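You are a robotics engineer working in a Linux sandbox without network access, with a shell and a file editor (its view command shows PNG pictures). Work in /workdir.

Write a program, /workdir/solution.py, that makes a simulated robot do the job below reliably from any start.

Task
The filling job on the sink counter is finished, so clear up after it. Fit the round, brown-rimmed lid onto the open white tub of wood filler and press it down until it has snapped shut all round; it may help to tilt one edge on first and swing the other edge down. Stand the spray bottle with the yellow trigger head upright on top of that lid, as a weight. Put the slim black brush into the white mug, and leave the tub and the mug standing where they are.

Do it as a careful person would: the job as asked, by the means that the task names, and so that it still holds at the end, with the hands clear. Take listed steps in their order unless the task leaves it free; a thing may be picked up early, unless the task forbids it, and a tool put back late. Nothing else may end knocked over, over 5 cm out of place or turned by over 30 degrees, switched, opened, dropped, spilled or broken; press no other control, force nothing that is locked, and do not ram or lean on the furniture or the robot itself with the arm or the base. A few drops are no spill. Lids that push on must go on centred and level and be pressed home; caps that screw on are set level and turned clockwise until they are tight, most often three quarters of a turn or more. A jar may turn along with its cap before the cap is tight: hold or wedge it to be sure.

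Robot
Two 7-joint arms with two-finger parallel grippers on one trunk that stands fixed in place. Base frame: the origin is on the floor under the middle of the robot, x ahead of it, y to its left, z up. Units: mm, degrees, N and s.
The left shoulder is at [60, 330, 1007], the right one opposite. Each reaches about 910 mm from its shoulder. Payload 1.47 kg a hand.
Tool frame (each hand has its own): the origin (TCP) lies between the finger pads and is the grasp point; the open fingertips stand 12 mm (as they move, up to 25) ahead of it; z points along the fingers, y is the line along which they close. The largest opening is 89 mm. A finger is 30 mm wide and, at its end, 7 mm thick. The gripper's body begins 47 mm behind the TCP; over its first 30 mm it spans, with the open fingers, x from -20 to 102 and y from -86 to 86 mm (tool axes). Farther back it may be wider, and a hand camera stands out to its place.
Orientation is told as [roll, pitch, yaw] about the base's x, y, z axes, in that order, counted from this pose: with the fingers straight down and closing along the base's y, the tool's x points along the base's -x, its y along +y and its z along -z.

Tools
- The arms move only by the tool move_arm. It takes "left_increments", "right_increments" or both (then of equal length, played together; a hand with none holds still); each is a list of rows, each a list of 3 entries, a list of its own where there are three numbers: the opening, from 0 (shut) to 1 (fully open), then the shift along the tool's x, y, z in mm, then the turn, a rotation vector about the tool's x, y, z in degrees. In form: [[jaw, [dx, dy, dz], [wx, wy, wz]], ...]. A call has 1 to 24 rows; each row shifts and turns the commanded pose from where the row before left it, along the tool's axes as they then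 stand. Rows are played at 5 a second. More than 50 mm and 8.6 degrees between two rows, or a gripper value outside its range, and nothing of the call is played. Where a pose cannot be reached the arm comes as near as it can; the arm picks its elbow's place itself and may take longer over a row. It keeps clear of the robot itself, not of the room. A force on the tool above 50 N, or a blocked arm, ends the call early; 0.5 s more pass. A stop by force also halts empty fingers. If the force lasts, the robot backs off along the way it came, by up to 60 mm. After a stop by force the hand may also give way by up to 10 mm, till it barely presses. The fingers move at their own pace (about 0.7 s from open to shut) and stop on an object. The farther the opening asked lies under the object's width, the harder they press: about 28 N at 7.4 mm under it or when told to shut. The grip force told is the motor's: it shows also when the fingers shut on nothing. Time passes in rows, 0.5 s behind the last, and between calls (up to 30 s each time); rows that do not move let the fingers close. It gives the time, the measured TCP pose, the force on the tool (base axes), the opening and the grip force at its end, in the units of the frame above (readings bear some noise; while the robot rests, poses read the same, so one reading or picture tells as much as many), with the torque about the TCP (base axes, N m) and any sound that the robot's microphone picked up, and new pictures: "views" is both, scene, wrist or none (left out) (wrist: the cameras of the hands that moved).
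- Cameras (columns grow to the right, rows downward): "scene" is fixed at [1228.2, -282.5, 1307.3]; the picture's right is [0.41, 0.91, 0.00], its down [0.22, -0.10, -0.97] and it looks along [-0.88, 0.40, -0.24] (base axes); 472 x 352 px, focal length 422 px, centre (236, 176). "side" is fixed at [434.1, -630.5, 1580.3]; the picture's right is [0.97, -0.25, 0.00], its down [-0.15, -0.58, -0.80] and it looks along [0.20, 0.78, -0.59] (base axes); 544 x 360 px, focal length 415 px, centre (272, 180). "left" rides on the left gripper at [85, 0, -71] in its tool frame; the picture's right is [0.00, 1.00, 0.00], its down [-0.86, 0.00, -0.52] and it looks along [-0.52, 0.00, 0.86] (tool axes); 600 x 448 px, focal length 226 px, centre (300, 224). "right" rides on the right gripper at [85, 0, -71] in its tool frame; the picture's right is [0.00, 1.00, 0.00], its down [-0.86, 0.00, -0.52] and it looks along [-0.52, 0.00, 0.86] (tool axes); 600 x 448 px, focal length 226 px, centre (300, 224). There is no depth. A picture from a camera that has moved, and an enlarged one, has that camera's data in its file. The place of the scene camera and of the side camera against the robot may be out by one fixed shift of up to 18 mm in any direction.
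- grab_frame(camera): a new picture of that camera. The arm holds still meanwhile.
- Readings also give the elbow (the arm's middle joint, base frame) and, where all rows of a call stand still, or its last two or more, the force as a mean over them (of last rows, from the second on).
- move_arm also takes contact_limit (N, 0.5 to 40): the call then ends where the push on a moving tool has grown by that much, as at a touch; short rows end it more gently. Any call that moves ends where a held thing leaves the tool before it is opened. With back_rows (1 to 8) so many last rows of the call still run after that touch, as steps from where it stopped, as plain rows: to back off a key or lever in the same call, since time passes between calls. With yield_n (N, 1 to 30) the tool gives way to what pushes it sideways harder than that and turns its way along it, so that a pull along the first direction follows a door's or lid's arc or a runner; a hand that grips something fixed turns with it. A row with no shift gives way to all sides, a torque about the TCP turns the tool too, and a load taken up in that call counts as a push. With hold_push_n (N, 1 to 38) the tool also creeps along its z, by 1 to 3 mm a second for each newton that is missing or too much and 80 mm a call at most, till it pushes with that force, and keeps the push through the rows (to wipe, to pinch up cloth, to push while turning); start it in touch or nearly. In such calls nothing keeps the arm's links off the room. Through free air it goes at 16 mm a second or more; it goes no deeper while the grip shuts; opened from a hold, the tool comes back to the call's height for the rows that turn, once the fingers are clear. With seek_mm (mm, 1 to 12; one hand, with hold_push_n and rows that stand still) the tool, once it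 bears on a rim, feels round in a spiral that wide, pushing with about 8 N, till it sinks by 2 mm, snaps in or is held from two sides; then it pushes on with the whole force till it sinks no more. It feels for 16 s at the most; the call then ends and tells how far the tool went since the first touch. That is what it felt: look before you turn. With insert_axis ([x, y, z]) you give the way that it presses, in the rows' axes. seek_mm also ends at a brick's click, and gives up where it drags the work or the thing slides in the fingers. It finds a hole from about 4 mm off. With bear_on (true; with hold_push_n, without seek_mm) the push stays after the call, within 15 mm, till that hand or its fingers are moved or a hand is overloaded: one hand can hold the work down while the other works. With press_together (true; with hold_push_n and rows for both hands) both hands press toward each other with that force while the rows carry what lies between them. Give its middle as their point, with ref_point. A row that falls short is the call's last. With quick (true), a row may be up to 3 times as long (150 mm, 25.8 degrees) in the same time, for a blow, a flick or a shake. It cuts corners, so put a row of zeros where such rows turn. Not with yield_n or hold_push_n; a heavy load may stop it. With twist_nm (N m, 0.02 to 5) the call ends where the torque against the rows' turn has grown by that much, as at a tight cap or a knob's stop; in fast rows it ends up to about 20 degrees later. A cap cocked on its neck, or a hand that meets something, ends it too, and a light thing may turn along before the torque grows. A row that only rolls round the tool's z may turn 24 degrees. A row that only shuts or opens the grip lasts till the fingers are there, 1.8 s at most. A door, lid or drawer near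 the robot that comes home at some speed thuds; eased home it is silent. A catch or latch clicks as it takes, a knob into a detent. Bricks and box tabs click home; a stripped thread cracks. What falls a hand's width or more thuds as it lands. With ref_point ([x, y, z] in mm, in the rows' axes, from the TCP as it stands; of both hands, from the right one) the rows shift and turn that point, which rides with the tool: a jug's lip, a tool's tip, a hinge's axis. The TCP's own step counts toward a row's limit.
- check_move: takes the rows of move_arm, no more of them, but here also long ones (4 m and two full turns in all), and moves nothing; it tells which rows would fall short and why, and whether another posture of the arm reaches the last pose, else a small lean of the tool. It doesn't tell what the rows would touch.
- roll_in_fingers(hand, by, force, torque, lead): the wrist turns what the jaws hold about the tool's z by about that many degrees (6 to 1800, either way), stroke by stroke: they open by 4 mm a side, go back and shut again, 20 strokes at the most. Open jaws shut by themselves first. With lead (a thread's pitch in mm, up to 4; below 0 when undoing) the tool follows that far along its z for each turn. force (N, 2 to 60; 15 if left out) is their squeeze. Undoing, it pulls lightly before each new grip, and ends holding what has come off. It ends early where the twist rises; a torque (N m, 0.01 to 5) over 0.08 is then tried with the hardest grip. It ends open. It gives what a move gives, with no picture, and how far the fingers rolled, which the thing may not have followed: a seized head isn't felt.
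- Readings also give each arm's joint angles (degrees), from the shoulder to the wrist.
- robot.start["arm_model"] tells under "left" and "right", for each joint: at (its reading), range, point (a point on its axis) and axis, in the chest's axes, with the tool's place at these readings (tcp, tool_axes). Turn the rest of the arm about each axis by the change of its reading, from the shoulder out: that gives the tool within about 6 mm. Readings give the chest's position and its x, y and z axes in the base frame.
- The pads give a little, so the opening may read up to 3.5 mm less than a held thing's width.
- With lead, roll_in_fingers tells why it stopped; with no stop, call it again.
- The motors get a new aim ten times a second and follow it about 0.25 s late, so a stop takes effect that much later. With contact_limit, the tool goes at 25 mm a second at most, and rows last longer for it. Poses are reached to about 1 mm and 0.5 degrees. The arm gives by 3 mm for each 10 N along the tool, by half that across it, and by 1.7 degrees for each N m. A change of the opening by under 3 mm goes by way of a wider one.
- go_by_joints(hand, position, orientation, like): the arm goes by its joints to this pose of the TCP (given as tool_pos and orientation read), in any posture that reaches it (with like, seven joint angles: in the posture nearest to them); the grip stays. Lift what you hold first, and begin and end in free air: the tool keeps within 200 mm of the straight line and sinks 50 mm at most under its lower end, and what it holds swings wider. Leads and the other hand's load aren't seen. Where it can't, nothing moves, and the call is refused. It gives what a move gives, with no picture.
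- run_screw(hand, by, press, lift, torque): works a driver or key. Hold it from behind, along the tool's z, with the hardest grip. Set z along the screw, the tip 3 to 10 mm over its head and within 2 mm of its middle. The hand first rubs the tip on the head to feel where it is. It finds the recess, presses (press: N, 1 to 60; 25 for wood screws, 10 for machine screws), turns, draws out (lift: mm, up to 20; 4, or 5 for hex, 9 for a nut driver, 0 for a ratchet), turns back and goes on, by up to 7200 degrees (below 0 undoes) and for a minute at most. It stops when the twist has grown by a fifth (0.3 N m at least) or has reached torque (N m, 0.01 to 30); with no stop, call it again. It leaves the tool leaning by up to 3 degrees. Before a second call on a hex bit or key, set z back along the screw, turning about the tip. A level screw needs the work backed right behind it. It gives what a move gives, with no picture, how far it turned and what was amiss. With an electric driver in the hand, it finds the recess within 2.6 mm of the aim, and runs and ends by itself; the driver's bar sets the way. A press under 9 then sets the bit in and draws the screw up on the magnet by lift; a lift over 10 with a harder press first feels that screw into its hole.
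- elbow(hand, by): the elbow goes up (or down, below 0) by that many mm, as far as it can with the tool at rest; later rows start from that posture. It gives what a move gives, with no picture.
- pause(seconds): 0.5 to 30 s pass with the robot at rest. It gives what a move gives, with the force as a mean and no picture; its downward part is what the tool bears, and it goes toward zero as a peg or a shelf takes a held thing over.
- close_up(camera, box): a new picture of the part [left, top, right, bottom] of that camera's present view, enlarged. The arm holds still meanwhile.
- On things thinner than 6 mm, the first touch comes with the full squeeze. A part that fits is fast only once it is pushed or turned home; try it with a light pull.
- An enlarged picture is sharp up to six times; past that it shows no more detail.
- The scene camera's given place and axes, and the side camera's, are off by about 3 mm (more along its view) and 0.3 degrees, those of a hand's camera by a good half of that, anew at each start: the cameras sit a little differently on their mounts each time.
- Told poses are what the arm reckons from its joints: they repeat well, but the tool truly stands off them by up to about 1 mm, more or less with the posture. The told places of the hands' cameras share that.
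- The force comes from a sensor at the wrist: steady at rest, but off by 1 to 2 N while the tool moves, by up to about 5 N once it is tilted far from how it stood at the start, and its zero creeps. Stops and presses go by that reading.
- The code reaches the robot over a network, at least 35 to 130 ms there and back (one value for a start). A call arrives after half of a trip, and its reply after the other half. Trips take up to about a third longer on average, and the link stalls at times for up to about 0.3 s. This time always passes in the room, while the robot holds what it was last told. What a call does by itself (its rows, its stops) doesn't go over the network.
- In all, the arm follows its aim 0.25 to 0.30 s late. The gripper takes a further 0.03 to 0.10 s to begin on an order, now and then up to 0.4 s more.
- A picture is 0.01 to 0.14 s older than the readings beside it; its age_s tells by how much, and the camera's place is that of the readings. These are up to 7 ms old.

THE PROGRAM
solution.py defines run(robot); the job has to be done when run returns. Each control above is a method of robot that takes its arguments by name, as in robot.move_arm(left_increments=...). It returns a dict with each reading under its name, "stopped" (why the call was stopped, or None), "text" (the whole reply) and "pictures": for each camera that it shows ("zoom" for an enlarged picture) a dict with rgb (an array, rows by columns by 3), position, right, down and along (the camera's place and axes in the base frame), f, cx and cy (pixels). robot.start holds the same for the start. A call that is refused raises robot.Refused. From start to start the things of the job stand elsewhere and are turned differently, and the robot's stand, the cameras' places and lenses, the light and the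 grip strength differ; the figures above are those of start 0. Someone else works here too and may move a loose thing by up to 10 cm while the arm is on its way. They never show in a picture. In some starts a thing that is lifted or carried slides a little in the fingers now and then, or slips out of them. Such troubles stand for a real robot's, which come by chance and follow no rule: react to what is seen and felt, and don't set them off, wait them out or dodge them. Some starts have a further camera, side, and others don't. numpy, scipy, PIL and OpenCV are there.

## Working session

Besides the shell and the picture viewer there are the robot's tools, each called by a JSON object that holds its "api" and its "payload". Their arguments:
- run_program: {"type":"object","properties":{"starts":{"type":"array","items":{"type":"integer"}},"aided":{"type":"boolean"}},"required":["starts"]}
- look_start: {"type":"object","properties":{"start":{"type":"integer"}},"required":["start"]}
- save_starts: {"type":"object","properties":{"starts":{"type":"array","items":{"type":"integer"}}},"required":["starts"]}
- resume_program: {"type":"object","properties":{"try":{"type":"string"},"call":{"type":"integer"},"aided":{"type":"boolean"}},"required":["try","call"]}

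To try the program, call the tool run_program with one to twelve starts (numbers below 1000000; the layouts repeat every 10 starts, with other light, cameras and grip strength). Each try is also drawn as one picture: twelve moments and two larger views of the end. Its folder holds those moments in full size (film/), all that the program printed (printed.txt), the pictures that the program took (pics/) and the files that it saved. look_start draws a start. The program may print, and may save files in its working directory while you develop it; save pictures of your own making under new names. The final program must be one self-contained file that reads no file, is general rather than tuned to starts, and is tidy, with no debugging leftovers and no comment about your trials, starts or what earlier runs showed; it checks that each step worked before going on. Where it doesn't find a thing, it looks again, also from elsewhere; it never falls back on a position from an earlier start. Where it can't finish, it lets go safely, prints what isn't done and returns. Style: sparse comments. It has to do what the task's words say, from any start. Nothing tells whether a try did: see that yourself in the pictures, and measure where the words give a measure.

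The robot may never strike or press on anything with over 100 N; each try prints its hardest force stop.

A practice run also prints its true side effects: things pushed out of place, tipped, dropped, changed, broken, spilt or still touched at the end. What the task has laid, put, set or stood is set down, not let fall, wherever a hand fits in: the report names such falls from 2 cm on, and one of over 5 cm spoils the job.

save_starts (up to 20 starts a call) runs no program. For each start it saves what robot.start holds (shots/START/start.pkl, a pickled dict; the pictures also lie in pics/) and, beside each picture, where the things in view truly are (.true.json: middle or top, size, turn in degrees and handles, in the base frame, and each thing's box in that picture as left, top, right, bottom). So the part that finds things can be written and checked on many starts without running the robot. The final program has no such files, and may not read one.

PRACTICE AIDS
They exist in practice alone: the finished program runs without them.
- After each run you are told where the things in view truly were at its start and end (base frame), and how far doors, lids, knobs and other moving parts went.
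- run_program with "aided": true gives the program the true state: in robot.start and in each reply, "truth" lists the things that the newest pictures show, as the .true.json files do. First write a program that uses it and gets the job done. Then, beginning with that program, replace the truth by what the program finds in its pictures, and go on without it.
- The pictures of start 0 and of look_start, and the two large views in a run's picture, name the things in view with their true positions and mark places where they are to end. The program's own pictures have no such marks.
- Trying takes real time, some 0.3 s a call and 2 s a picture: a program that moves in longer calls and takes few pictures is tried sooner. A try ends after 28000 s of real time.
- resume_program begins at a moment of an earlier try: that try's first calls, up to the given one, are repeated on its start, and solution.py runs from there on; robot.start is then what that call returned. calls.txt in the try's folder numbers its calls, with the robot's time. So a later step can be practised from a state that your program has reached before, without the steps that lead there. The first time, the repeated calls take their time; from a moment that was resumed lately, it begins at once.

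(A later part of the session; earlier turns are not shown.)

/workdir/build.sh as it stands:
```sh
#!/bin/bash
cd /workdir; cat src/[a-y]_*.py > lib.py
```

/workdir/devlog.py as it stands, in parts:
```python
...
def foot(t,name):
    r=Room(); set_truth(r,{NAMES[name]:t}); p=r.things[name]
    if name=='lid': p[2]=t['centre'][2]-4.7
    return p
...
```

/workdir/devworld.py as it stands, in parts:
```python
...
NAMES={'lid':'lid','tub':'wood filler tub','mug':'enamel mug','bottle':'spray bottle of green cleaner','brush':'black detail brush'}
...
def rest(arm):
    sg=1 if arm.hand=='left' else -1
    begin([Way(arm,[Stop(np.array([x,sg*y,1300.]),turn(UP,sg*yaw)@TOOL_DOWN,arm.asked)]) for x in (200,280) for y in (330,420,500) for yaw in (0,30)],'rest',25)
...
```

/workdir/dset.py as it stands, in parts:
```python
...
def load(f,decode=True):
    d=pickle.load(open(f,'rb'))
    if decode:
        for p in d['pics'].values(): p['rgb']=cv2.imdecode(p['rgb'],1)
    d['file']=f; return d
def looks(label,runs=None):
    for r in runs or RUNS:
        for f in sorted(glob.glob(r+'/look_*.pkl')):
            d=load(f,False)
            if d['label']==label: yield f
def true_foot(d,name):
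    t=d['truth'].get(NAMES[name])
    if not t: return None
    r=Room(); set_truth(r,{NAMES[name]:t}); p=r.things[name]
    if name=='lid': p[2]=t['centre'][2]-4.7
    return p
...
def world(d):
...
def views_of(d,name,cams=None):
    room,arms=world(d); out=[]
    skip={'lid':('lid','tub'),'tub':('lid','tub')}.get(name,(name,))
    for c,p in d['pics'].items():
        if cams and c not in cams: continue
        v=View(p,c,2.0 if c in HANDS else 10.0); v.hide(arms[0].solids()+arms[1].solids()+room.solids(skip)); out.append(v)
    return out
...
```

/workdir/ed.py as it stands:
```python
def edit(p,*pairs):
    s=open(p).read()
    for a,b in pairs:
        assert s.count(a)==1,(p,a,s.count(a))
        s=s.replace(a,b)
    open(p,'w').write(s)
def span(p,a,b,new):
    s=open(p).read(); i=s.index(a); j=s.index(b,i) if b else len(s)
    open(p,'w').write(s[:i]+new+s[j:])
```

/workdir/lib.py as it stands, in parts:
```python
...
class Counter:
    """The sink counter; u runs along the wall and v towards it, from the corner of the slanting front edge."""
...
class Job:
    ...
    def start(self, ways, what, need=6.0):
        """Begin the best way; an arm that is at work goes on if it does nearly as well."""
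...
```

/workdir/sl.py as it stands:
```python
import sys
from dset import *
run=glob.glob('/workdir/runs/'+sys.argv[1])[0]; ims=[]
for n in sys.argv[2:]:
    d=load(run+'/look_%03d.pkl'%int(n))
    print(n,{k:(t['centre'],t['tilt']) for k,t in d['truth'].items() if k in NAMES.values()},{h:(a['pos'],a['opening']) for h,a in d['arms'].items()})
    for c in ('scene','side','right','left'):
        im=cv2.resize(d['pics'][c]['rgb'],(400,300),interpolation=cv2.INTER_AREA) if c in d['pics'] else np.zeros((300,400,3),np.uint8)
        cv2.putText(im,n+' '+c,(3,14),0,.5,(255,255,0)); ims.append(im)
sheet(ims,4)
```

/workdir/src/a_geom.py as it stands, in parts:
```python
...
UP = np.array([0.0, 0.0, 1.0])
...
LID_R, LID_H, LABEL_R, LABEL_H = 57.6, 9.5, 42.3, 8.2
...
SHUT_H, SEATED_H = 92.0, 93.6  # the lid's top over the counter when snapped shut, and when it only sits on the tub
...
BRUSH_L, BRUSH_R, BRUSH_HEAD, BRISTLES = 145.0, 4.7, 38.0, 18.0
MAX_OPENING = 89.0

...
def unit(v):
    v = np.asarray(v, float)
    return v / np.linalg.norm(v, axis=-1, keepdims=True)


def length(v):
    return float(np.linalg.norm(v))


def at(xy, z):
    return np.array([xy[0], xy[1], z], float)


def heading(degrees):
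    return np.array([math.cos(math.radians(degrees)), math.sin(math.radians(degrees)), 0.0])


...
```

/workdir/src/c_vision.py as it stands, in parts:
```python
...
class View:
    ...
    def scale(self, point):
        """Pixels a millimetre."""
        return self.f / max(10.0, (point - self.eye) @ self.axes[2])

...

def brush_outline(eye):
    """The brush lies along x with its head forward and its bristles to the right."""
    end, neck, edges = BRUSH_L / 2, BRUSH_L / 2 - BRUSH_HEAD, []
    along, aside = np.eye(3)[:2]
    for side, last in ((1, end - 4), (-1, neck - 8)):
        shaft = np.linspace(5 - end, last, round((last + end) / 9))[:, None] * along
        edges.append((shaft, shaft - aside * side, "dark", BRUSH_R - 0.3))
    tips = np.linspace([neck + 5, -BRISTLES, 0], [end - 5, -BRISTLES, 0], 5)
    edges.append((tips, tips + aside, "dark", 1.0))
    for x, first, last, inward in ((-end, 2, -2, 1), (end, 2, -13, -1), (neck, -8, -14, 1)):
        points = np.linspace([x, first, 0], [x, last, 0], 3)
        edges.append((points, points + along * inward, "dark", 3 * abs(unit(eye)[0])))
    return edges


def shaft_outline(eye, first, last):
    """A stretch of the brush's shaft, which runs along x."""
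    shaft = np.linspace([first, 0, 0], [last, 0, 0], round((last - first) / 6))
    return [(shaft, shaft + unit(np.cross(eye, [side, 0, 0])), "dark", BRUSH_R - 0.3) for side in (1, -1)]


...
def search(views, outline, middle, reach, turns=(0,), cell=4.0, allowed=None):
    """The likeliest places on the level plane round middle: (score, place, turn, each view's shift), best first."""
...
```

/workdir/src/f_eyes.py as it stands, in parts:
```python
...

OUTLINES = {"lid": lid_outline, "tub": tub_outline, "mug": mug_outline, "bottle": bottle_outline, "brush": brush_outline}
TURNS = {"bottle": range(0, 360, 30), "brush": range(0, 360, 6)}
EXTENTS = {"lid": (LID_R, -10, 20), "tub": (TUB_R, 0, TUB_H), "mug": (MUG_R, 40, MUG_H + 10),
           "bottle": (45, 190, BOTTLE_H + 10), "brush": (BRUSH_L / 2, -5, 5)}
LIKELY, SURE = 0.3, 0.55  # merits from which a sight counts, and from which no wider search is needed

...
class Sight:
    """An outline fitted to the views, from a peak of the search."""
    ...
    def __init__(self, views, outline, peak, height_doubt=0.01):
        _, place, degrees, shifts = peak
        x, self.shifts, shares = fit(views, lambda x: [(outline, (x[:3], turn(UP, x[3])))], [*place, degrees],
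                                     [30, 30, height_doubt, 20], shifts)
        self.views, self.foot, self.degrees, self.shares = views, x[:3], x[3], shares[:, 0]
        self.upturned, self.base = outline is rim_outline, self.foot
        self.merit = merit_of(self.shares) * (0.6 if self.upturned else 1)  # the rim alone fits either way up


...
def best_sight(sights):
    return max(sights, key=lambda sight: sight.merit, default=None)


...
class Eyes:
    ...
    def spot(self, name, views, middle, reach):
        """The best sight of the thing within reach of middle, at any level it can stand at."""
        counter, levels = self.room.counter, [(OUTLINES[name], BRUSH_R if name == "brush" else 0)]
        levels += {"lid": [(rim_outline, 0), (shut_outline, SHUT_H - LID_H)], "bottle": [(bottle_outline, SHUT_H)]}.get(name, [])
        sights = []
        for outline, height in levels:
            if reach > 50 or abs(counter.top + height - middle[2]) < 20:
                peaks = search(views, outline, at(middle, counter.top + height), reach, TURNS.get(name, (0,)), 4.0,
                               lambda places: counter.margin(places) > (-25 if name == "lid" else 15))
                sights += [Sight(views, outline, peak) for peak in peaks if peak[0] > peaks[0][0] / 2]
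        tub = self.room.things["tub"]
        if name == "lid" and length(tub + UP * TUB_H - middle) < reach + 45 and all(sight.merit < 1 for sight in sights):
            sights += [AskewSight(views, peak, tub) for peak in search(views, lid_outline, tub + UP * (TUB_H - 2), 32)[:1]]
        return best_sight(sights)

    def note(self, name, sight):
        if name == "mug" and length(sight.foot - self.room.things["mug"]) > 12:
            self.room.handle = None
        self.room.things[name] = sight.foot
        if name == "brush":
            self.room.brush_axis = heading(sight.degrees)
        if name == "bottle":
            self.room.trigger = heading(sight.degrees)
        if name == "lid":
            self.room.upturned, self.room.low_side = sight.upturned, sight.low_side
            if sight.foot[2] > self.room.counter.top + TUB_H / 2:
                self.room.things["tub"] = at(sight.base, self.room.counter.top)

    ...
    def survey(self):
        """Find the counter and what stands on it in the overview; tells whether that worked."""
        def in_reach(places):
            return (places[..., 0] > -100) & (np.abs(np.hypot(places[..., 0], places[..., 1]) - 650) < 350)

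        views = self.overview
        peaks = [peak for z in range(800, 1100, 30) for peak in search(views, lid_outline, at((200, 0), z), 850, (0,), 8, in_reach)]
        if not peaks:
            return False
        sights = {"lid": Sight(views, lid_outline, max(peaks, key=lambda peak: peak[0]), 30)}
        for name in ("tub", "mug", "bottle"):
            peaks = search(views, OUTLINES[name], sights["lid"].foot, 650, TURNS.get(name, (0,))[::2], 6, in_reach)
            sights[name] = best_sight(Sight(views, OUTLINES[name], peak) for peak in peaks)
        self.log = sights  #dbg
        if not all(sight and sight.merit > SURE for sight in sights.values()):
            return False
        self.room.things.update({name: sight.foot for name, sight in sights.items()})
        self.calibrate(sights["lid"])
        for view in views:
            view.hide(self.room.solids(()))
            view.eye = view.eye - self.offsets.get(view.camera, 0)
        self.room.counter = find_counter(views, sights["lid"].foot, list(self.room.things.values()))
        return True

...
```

```bash
cd /workdir && export OMP_NUM_THREADS=1; python sl.py 051_start56 124 128 132; cp pics/m.png pics/a.png; python sl.py 051_start101 57 58 102; grep -h "held_brush\|in mug\|brush (" runs/051*/log.txt | sed -E 's/ +/ /g' | cut -c1-100
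```

```text
124 {'wood filler tub': ([653.0, -138.0, 990.0], 0), 'spray bottle of green cleaner': ([638.0, 111.0, 1064.0], 0), 'lid': ([653.0, -138.0, 1033.0], 0), 'black detail brush': ([868.0, -49.0, 1118.0], 109), 'enamel mug': ([775.0, -27.0, 985.0], 0)} {'right': (array([ 806.9,  -48. , 1159.4]), 9.2), 'left': (array([ 309.7,  241.1, 1358.8]), 88.8)}
128 {'wood filler tub': ([653.0, -138.0, 990.0], 0), 'spray bottle of green cleaner': ([638.0, 111.0, 1064.0], 0), 'lid': ([653.0, -138.0, 1033.0], 0), 'black detail brush': ([854.0, -43.0, 1028.0], 108), 'enamel mug': ([775.0, -27.0, 985.0], 0)} {'right': (array([ 796.3,  -41.8, 1070.7]), 9.2), 'left': (array([ 309.7,  241.1, 1358.8]), 88.8)}
132 {'wood filler tub': ([653.0, -138.0, 990.0], 0), 'spray bottle of green cleaner': ([638.0, 111.0, 1064.0], 0), 'lid': ([653.0, -138.0, 1033.0], 0), 'black detail brush': ([839.0, -54.0, 1017.0], 72), 'enamel mug': ([775.0, -27.0, 985.0], 0)} {'right': (array([ 320.5, -275.7, 1356.6]), 88.8), 'left': (array([ 309.7,  241.1, 1358.8]), 88.8)}
57 {'wood filler tub': ([677.0, -169.0, 990.0], 0), 'spray bottle of green cleaner': ([678.0, -164.0, 1157.0], 0), 'lid': ([677.0, -169.0, 1033.0], 0), 'black detail brush': ([540.0, -70.0, 952.0], 90), 'enamel mug': ([723.0, -1.0, 985.0], 0)} {'right': (array([ 323.2, -299.5, 1354.3]), 88.7), 'left': (array([ 311. ,  241. , 1357.8]), 88.3)}
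58 {'wood filler tub': ([677.0, -169.0, 990.0], 0), 'spray bottle of green cleaner': ([678.0, -164.0, 1157.0], 0), 'lid': ([677.0, -169.0, 1033.0], 0), 'black detail brush': ([540.0, -70.0, 952.0], 90), 'enamel mug': ([723.0, -1.0, 985.0], 0)} {'right': (array([ 498.9, -116.3, 1028.3]), 25.7), 'left': (array([ 311. ,  241. , 1357.8]), 88.3)}
102 {'wood filler tub': ([677.0, -169.0, 990.0], 0), 'spray bottle of green cleaner': ([678.0, -164.0, 1157.0], 0), 'lid': ([677.0, -169.0, 1033.0], 0), 'black detail brush': ([540.0, -70.0, 952.0], 90), 'enamel mug': ([723.0, -1.0, 985.0], 0)} {'right': (array([576.7, -20.6, 971. ]), 25.7), 'left': (array([ 311. ,  241. , 1357.8]), 88.3)}
>> 407s #349 brush (1, 136, 15, 0, -1) right [-0.1 0. -0.1]
>> 454s #403 brush (1, 136, 15, 0, -1) right [-0.2 -0.3 -0.2]
>> 1614s #1406 brush (-1, 103.0, 45, 0, 1) right [-0.3 0.6 0.9]
 1628s #1415 L125 held_brush 1.70 0 [-2. -5.7 -0.9]
>> 1637s #1422 in mug True [ 0.7 -1.8 -1.8] 9.1
>> 1623s #1418 brush (1, 118, 0, 0, -1) right [ 0.6 -0.4 1.1]
 1636s #1427 L124 held_brush -0.04 0 [17.5 1.3 51.3]
>> 1645s #1439 in mug True [ 6.1 0. 16.2] 9.2
>> 1723s #1436 brush (1, 136, 0, 0, -1) right [ 0. -1.1 0.3]
 1737s #1444 L132 held_brush 0.97 0 [-2.5 -7.6 0.7]
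>> 1746s #1449 in mug True [ 2.9 0.2 -0.1] 8.8
>> 1596s #1421 brush (-1, 103.0, 15, 0, -1) right [-0.9 -0.4 -0.3]
 1610s #1429 L125 held_brush 0.88 0 [ 2.1 7.2 -0. ]
>> 1618s #1436 in mug True [ 0.6 0.6 -1.7] 9.1
>> 1924s #1559 brush (1, 136, 15, 0, -1) right [-0.5 -0.5 0.3]
 1938s #1567 L127 held_brush 0.61 0 [-2.2 -6.6 1.2]
>> 1947s #1574 in mug True [ 0.9 -2.1 -0.4] 9.4
>> 1820s #1564 brush (1, 136, 15, 0, -1) right [0.3 0.5 0.1]
 1834s #1573 L129 held_brush 0.85 0 [-2.8 -6. 0.2]
>> 1843s #1580 in mug True [ 2.3 -0.1 0.4] 9.3
>> 1916s #1622 brush (-1, 103.0, 30, 0, 1) right [-0.2 -0.5 0.3]
 1929s #1631 L134 held_brush 1.66 0 [-1.3 -7.3 -0.3]
>> 1938s #1638 in mug True [ 0.9 0. -1.8] 9.2
>> 1571s #1359 brush (-1, 103.0, 30, 0, 1) right [ 0.2 -0.4 0.2]
 1581s #1366 L130 held_brush 0.51 0 [-3.4 -6.6 -0.4]
>> 1590s #1373 in mug True [-1.1 -0.6 -3.1] 9.2
>> 1829s #1562 brush (-1, 103.0, 45, 0, 1) right [-0. -0.5 0.3]
 1842s #1571 L129 held_brush 1.41 0 [-0.1 -4.9 -0.8]
>> 1851s #1578 in mug True [ 1. -1.8 -2. ] 9.1
>> 1763s #1516 brush (1, 118, 0, 0, -1) right [ 0.5 -0.4 0.3]
 1774s #1525 L133 held_brush 0.64 30 [-1.9 -5.8 -3.6]
 1779s #1533 L135 held_brush 0.61 -15 [ 2.3 -6.5 1.8]
 1784s #1542 L137 held_brush 1.00 3 [ 1.5 -6.7 1.2]
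>> 1793s #1549 in mug True [ 0.3 -1.1 -2.8] 9.2
>> 1600s #1383 brush (1, 136, 60, 0, 1) right [ 0.5 -0.2 0.4]
 1614s #1392 L123 held_brush 1.02 0 [0.5 7.3 0.7]
>> 1622s #1399 in mug True [ 1.2 -2.7 -0.7] 9.1
```

View /workdir/pics/a.png

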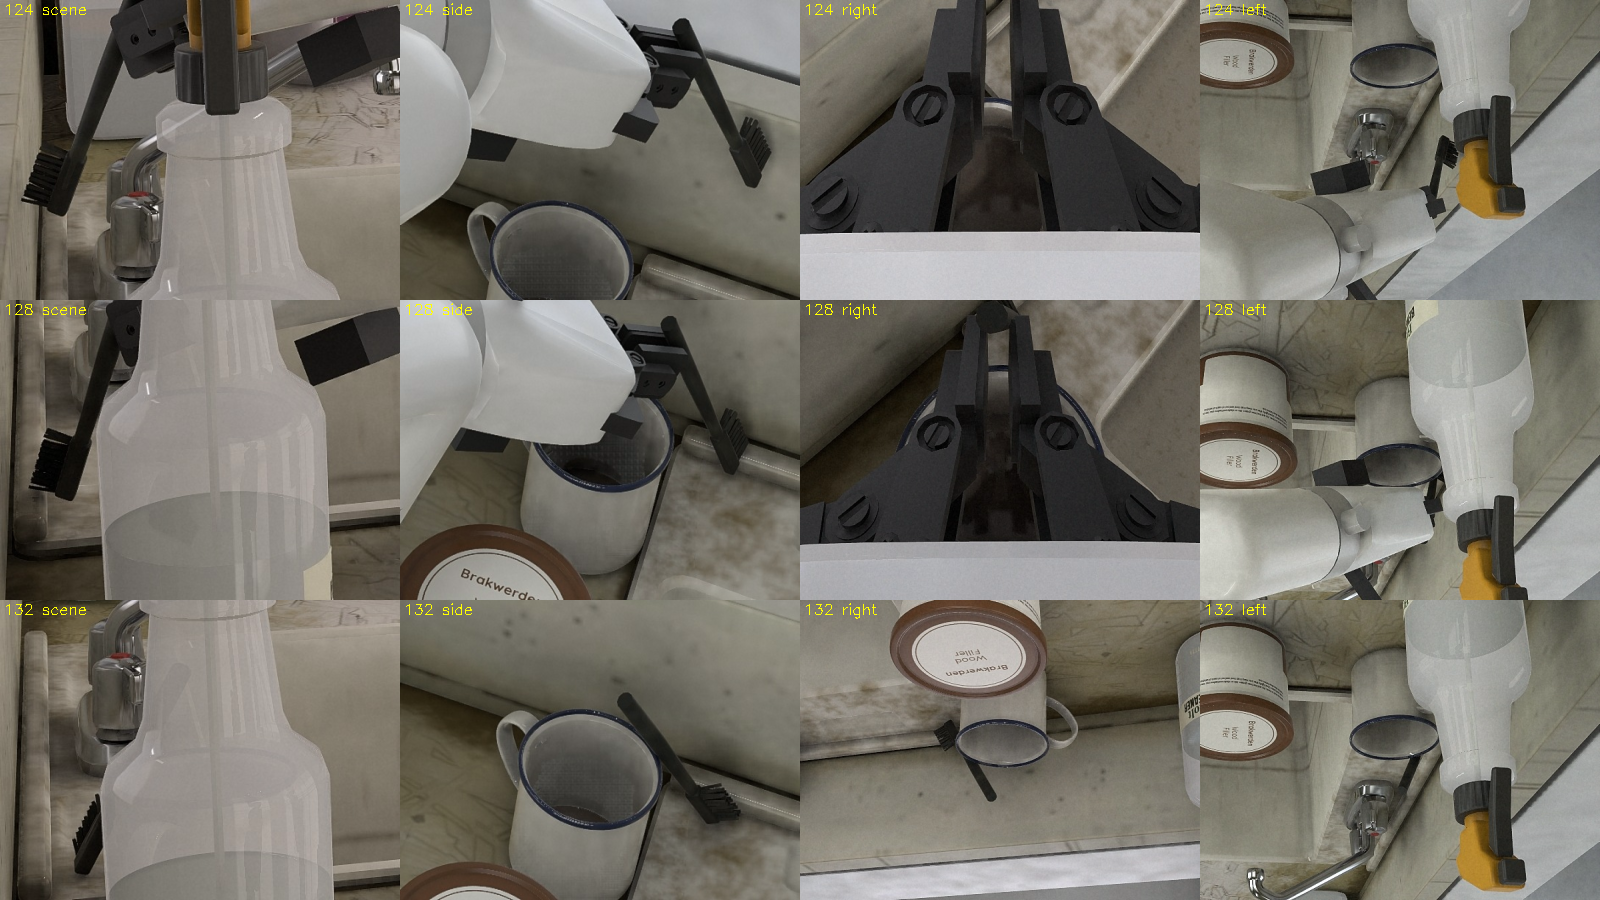

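View /workdir/pics/m.png

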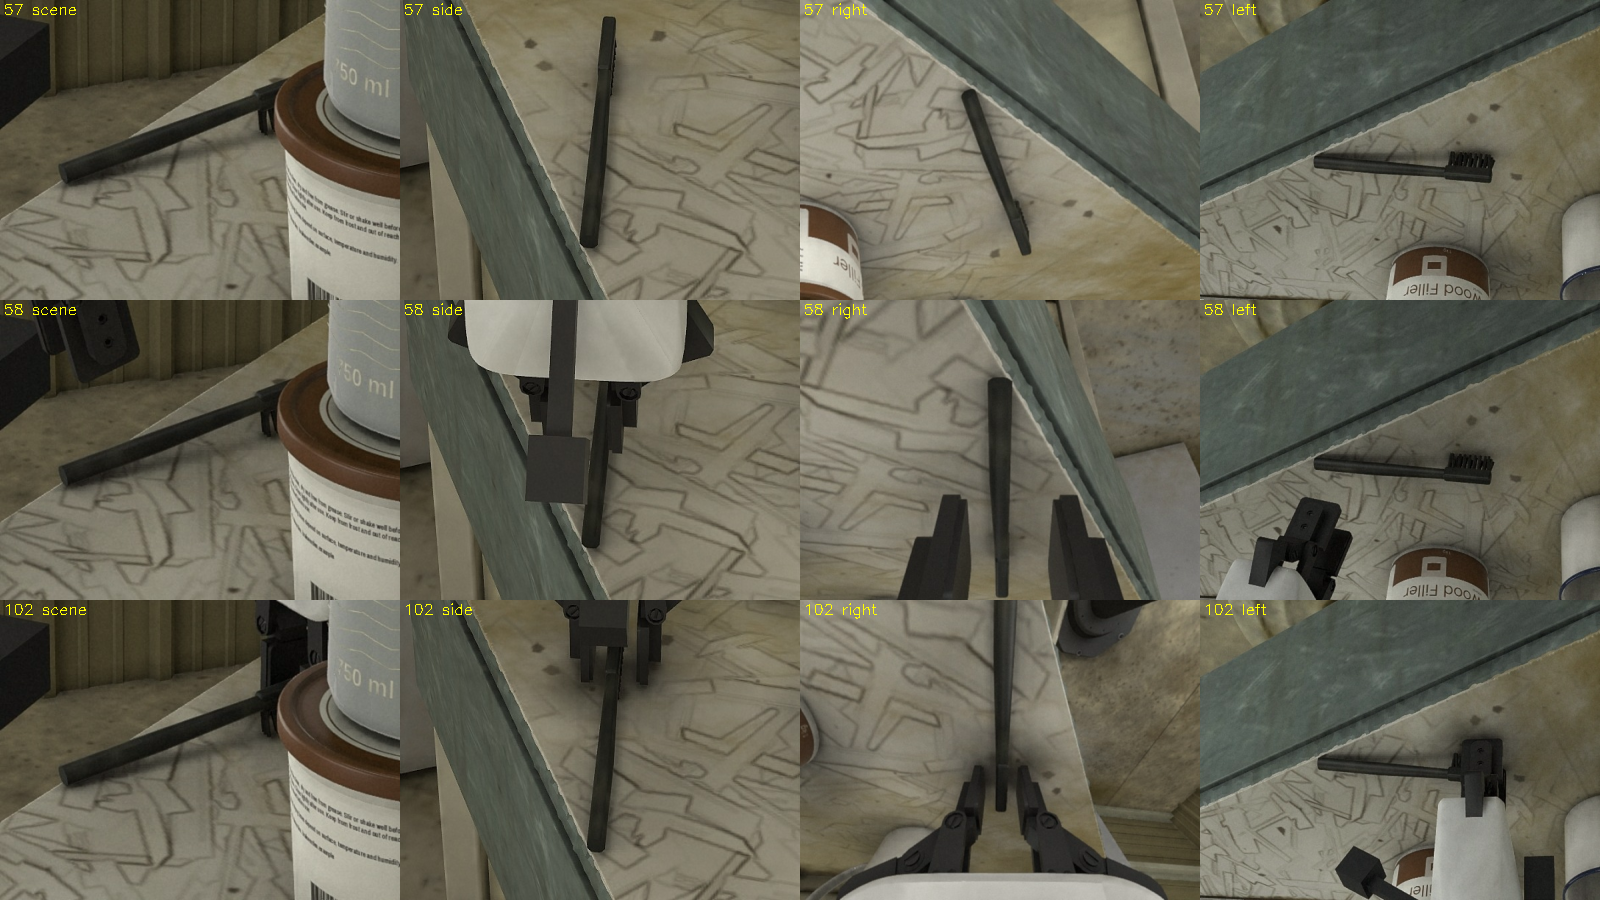

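```bash
cd /workdir && export OMP_NUM_THREADS=1 && python - <<'E'
from ed import *
span('src/c_vision.py','def brush_outline(eye):','def shaft_outline','''def brush_outline(eye, bristles=(0, -1, 0)):
    """The brush lies along x with its head forward; where the bristles point down, they prop the head up."""
    end, neck, edges = BRUSH_L / 2, BRUSH_L / 2 - BRUSH_HEAD, []
    along = unit(at((end, 0), PROP * (bristles[2] < 0)))
    across = unit(np.cross(eye, along))
    tuft = across @ bristles * BRISTLES
    across, tuft = across * math.copysign(1, tuft), abs(tuft) * (abs(tuft) > 7)
    for side, last in ((-1, end - 4), (1, neck - 8 if tuft else end - 4)):
        shaft = np.linspace(5 - end, last, round((last + end) / 9))[:, None] * along
        edges.append((shaft, shaft - across * side, "dark", BRUSH_R - 0.3))
    ends = [(-end, 0, 1), (end, 0, -1)]
    if tuft:
        tips = np.linspace(neck + 5, end - 5, 5)[:, None] * along + np.multiply(bristles, BRISTLES)
        edges.append((tips, tips - across, "dark", 1.0))
        ends += [(end, 0.55, -1), (neck, 0.65, 1)]
    for x, out, inward in ends:
        points = x * along + np.multiply(bristles, out * BRISTLES) + np.linspace(-2, 2, 3)[:, None] * across
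        edges.append((points, points + along * inward, "dark", 3 * abs(unit(eye)[0])))
    return edges


''')
edit('src/a_geom.py',("MAX_OPENING = 89.0","PROP = 8.5  # how much higher the brush's middle lies when it stands on its bristles\nMAX_OPENING = 89.0"))
edit('src/f_eyes.py',
("""OUTLINES = {"lid": lid_outline, "tub": tub_outline, "mug": mug_outline, "bottle": bottle_outline, "brush": brush_outline}
""","""# The ways that each thing can rest: its outline then, and its height over the counter.
RESTS = {"lid": [(lid_outline, 0), (rim_outline, 0), (shut_outline, SHUT_H - LID_H)],
         "tub": [(tub_outline, 0)], "mug": [(mug_outline, 0)], "bottle": [(bottle_outline, 0), (bottle_outline, SHUT_H)],
         "brush": [(functools.partial(brush_outline, bristles=(0, y, z)), BRUSH_R + PROP * (z < 0))
                   for y, z in ((-1, 0), (1, 0), (0, -1), (0, 1))]}
"""),
("""LIKELY, SURE = 0.3, 0.55  # merits from which a sight counts, and from which no wider search is needed""",
"""LIKELY, SURE, PLAIN = 0.3, 0.55, 1.6  # merits from which a sight counts, needs no wider search, and has no rival"""),
("""at any level it can stand at.\"\"\"
        counter, levels = self.room.counter, [(OUTLINES[name], BRUSH_R if name == "brush" else 0)]
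        levels += {"lid": [(rim_outline, 0), (shut_outline, SHUT_H - LID_H)], "bottle": [(bottle_outline, SHUT_H)]}.get(name, [])
        sights = []
        for outline, height in levels:
            if reach > 50 or abs(counter.top + height - middle[2]) < 20:
""","""in any way that it can rest.\"\"\"
        counter, sights = self.room.counter, []
        for outline, height in RESTS[name]:
            if (reach > 50 or abs(counter.top + height - middle[2]) < 20) and all(sight.merit < PLAIN for sight in sights):
"""),
("""            self.room.brush_axis = heading(sight.degrees)""","""            self.room.brush_axis = unit(heading(sight.degrees) * BRUSH_L / 2 + UP * (sight.foot[2] - self.room.counter.top - BRUSH_R))"""),
("""            peaks = search(views, OUTLINES[name], sights["lid"].foot, 650, TURNS.get(name, (0,))[::2], 6, in_reach)
            sights[name] = best_sight(Sight(views, OUTLINES[name], peak) for peak in peaks)""",
"""            outline = RESTS[name][0][0]
            peaks = search(views, outline, sights["lid"].foot, 650, TURNS.get(name, (0,))[::2], 6, in_reach)
            sights[name] = best_sight(Sight(views, outline, peak) for peak in peaks)"""),
("""        self.upturned, self.base = outline is rim_outline, self.foot
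""","""        self.upturned, self.base = outline is rim_outline, self.foot
        self.outline = outline  #dbg
"""))
E
./build.sh; cat > t_brush.py <<'E'
from dset import *
import sys,time,lib
class E(Eyes):
    def __init__(s,room): s.room=room
def views_cal(d,name):
    vs=views_of(d,name)
    for v in vs:
        if v.camera in d['offsets']: v.eye=v.eye-d['offsets'][v.camera]; v.doubt=4.
    return vs
if __name__=='__main__':
  n=bad=0; M=[]
  for r in sorted(glob.glob('/workdir/runs/'+sys.argv[1])):
    if not os.path.exists(r+'/start.pkl'): continue
    for f in looks('brush',[r]):
        d=load(f); t=d['truth'].get(NAMES['brush'])
        if not t or t['centre'][2]>955 or any(a['load'] and a['load'][0]=='brush' for a in d['arms'].values()) or not d['pics']: continue
        room,arms=world(d); room.counter=Counter(*d['counter']); p=true_foot(d,'brush')
        vs=views_cal(d,'brush')
        if max(v.scale(p) for v in vs)<1.3: continue
        for sub in (vs,[v for v in vs if v.camera!='side']):
            s=E(room).spot('brush',sub,p+[3,-2,0],16); n+=1
            yaw=s and (s.degrees-t['yaw']+180)%360-180; b=s and s.outline.keywords['bristles']; M.append(s.merit if s else 0)
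            wrong=not s or abs(yaw)>5 or b!=((0,-1,0) if t['tilt']<10 else (0,0,-1)) or length((s.foot-p)[:2])>7
            bad+=wrong
            if wrong or t['tilt']>10: print(f[14:-4],len(sub),t['tilt'],'WRONG' if wrong else '',s and (round(s.merit,2),b,round(yaw),(s.foot-p).round(0)))
  print(n,bad,np.percentile(M,[2,10,50,90]))
E
(python t_brush.py '051_*' > /tmp/b1.txt &  python t_brush.py '0[34][56]_*' > /tmp/b2.txt; wait); tail -n 70 /tmp/b1.txt | cut -c1-120; tail -n 30 /tmp/b2.txt | cut -c1-120
```

```text
051_start101/look_039 3 1 WRONG (1.06, (0, 0, 1), 1, array([-1.,  2., -0.]))
051_start101/look_040 4 1 WRONG (0.89, (0, 0, 1), 1, array([-1.,  1., -0.]))
051_start101/look_040 3 1 WRONG (0.89, (0, 0, 1), 1, array([-1.,  1., -0.]))
051_start101/look_047 3 1 WRONG (1.33, (0, 0, 1), 1, array([-1.,  4., -0.]))
051_start101/look_048 4 1 WRONG (1.26, (0, 0, 1), 1, array([-1.,  2., -0.]))
051_start101/look_048 3 1 WRONG (1.26, (0, 0, 1), 1, array([-1.,  2., -0.]))
051_start101/look_049 4 1 WRONG (1.06, (0, 0, 1), 1, array([-0.,  1., -0.]))
051_start101/look_049 3 1 WRONG (1.06, (0, 0, 1), 1, array([-0.,  1., -0.]))
051_start101/look_050 4 1 WRONG (0.9, (0, 0, 1), 1, array([-1.,  1., -0.]))
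051_start101/look_050 3 1 WRONG (0.9, (0, 0, 1), 1, array([-1.,  1., -0.]))
051_start101/look_057 4 90  (2.11, (0, 0, -1), 1, array([ 4., -1.,  8.]))
051_start101/look_057 3 90  (1.39, (0, 0, -1), 1, array([ 4., -1.,  8.]))
051_start101/look_058 4 90  (1.36, (0, 0, -1), 1, array([ 4., -3.,  8.]))
051_start101/look_058 3 90  (1.36, (0, 0, -1), 1, array([ 4., -3.,  8.]))
051_start101/look_059 4 90  (1.51, (0, 0, -1), 1, array([ 4., -2.,  8.]))
051_start101/look_059 3 90  (1.51, (0, 0, -1), 1, array([ 4., -2.,  8.]))
051_start101/look_060 4 90  (1.3, (0, 0, -1), 1, array([ 5., -1.,  8.]))
051_start101/look_060 3 90  (1.3, (0, 0, -1), 1, array([ 5., -1.,  8.]))
051_start101/look_065 4 90  (2.04, (0, 0, -1), 1, array([ 4., -1.,  8.]))
051_start101/look_065 3 90  (1.37, (0, 0, -1), 1, array([ 4., -1.,  8.]))
051_start101/look_066 4 90  (2.19, (0, 0, -1), 1, array([ 4., -1.,  8.]))
051_start101/look_066 3 90  (1.54, (0, 0, -1), 1, array([ 4., -1.,  8.]))
051_start101/look_067 4 90  (2.11, (0, 0, -1), 1, array([ 4., -1.,  8.]))
051_start101/look_067 3 90  (1.4, (0, 0, -1), 1, array([ 4., -1.,  8.]))
051_start101/look_068 4 90  (1.33, (0, 0, -1), 1, array([ 4., -2.,  8.]))
051_start101/look_068 3 90  (1.33, (0, 0, -1), 1, array([ 4., -2.,  8.]))
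051_start101/look_073 4 90  (2.11, (0, 0, -1), 1, array([ 4., -1.,  8.]))
051_start101/look_073 3 90  (1.42, (0, 0, -1), 1, array([ 3., -1.,  8.]))
051_start101/look_074 4 90  (1.31, (0, 0, -1), 1, array([ 4., -3.,  8.]))
051_start101/look_074 3 90  (1.31, (0, 0, -1), 1, array([ 4., -3.,  8.]))
051_start101/look_079 4 90  (2.1, (0, 0, -1), 1, array([ 3., -1.,  8.]))
051_start101/look_079 3 90  (1.37, (0, 0, -1), 1, array([ 3., -1.,  8.]))
051_start101/look_080 4 90  (1.33, (0, 0, -1), 1, array([ 4., -2.,  8.]))
051_start101/look_080 3 90  (1.33, (0, 0, -1), 1, array([ 4., -2.,  8.]))
051_start101/look_081 4 90  (1.58, (0, 0, -1), 1, array([ 5., -3.,  8.]))
051_start101/look_081 3 90  (1.58, (0, 0, -1), 1, array([ 5., -3.,  8.]))
051_start101/look_082 4 90  (1.48, (0, 0, -1), 1, array([ 4., -2.,  8.]))
051_start101/look_082 3 90  (1.48, (0, 0, -1), 1, array([ 4., -2.,  8.]))
051_start101/look_087 4 90  (2.08, (0, 0, -1), 1, array([ 3., -1.,  8.]))
051_start101/look_087 3 90  (1.4, (0, 0, -1), 1, array([ 3., -1.,  8.]))
051_start101/look_088 4 90  (1.43, (0, 0, -1), 1, array([ 4., -3.,  8.]))
051_start101/look_088 3 90  (1.43, (0, 0, -1), 1, array([ 4., -3.,  8.]))
051_start101/look_089 4 90  (1.5, (0, 0, -1), 1, array([ 5., -3.,  8.]))
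051_start101/look_089 3 90  (1.5, (0, 0, -1), 1, array([ 5., -3.,  8.]))
051_start101/look_090 4 90  (1.31, (0, 0, -1), 1, array([ 5., -2.,  8.]))
051_start101/look_090 3 90  (1.31, (0, 0, -1), 1, array([ 5., -2.,  8.]))
051_start101/look_095 4 90  (2.05, (0, 0, -1), 1, array([ 4., -1.,  8.]))
051_start101/look_095 3 90  (1.36, (0, 0, -1), 1, array([ 4., -1.,  8.]))
051_start101/look_096 4 90  (2.17, (0, 0, -1), 1, array([ 4., -1.,  8.]))
051_start101/look_096 3 90  (1.53, (0, 0, -1), 1, array([ 4., -1.,  8.]))
051_start101/look_097 4 90  (2.15, (0, 0, -1), 1, array([ 4., -1.,  8.]))
051_start101/look_097 3 90  (1.47, (0, 0, -1), 1, array([ 4., -1.,  8.]))
051_start101/look_098 4 90  (1.99, (0, 0, -1), 1, array([ 5., -2.,  8.]))
051_start101/look_098 3 90  (1.23, (0, 0, -1), 1, array([ 5., -1.,  8.]))
051_start101/look_099 4 90  (1.8, (0, 0, -1), 1, array([ 5., -2.,  8.]))
051_start101/look_099 3 90  (1.23, (0, 0, -1), 1, array([ 5., -1.,  8.]))
051_start101/look_100 4 90  (1.57, (0, 0, -1), 1, array([ 5., -2.,  8.]))
051_start101/look_100 3 90  (1.13, (0, 0, -1), 1, array([ 5., -1.,  8.]))
051_start101/look_101 4 90  (1.59, (0, 0, -1), 1, array([ 5., -2.,  8.]))
051_start101/look_101 3 90  (1.09, (0, 0, -1), 1, array([ 5., -1.,  8.]))
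051_start101/look_102 4 90  (1.47, (0, 0, -1), 0, array([ 5., -2.,  8.]))
051_start101/look_102 3 90  (1.0, (0, 0, -1), 1, array([ 5., -2.,  8.]))
051_start105/look_123 4 1 WRONG (1.61, (0, 0, 1), 0, array([ 0., -1., -1.]))
051_start105/look_124 4 1 WRONG (1.16, (0, 0, 1), 0, array([-0., -2., -1.]))
051_start105/look_124 3 1 WRONG (0.84, (0, 0, -1), 0, array([-0., -1.,  8.]))
051_start61/look_125 3 1 WRONG (1.12, (0, 0, 1), 0, array([ 0.,  2., -1.]))
051_start63/look_132 3 1 WRONG (0.97, (0, 0, 1), 0, array([-3.,  0., -0.]))
051_start63/look_133 4 1 WRONG (1.16, (0, 0, 1), 0, array([-2., -0., -0.]))
051_start63/look_133 3 1 WRONG (0.92, (0, 0, 1), 0, array([-2., -0., -0.]))
188 18 [0.9 1.  1.4 2.1]
035_start10/look_042 3 1 WRONG (0.65, (0, 0, -1), 0, array([ 6., 12.,  7.]))
035_start2/look_039 4 2 WRONG None
035_start2/look_039 3 2 WRONG None
035_start2/look_041 4 2 WRONG None
035_start2/look_041 3 2 WRONG None
035_start2/look_043 4 2 WRONG None
035_start2/look_043 3 2 WRONG None
035_start2/look_045 4 2 WRONG None
035_start2/look_045 3 2 WRONG None
035_start2/look_047 4 2 WRONG None
035_start2/look_047 3 2 WRONG None
035_start2/look_049 4 2 WRONG None
035_start2/look_049 3 2 WRONG None
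035_start2/look_051 4 2 WRONG None
035_start2/look_051 3 2 WRONG None
035_start21/look_038 3 1 WRONG (0.91, (0, 0, 1), 1, array([-0.,  1., -1.]))
036_start41/look_005 3 1 WRONG (1.25, (0, 0, 1), 1, array([ 4.,  2., -2.]))
036_start44/look_036 4 1 WRONG (1.52, (0, 0, 1), 180, array([-1.,  3., -1.]))
036_start44/look_036 3 1 WRONG (1.37, (0, 0, 1), 180, array([-1.,  3., -1.]))
036_start48/look_005 3 1 WRONG (1.46, (0, 0, 1), 1, array([ 2., -1.,  2.]))
045_start101/look_035 4 1 WRONG (1.2, (0, 0, 1), 1, array([-1.,  3., -0.]))
045_start101/look_035 3 1 WRONG (1.01, (0, 0, 1), 1, array([-1.,  3., -0.]))
045_start101/look_043 4 1 WRONG (1.24, (0, 0, 1), 1, array([-2.,  2., -0.]))
045_start101/look_043 3 1 WRONG (1.18, (0, 0, 1), 1, array([-1.,  2., -0.]))
045_start101/look_044 4 1 WRONG (1.1, (0, 0, 1), 0, array([-2.,  2., -0.]))
045_start101/look_044 3 1 WRONG (1.1, (0, 0, 1), 0, array([-2.,  2., -0.]))
045_start105/look_035 4 1 WRONG (1.67, (0, 0, 1), 0, array([-2., -0., -1.]))
045_start105/look_035 3 1 WRONG (1.09, (0, 0, 1), 0, array([-2., -0., -1.]))
045_start57/look_008 4 1 WRONG (1.82, (0, -1, 0), 1, array([ 7., -1., -2.]))
234 30 [0.  0.8 1.3 1.9]
```

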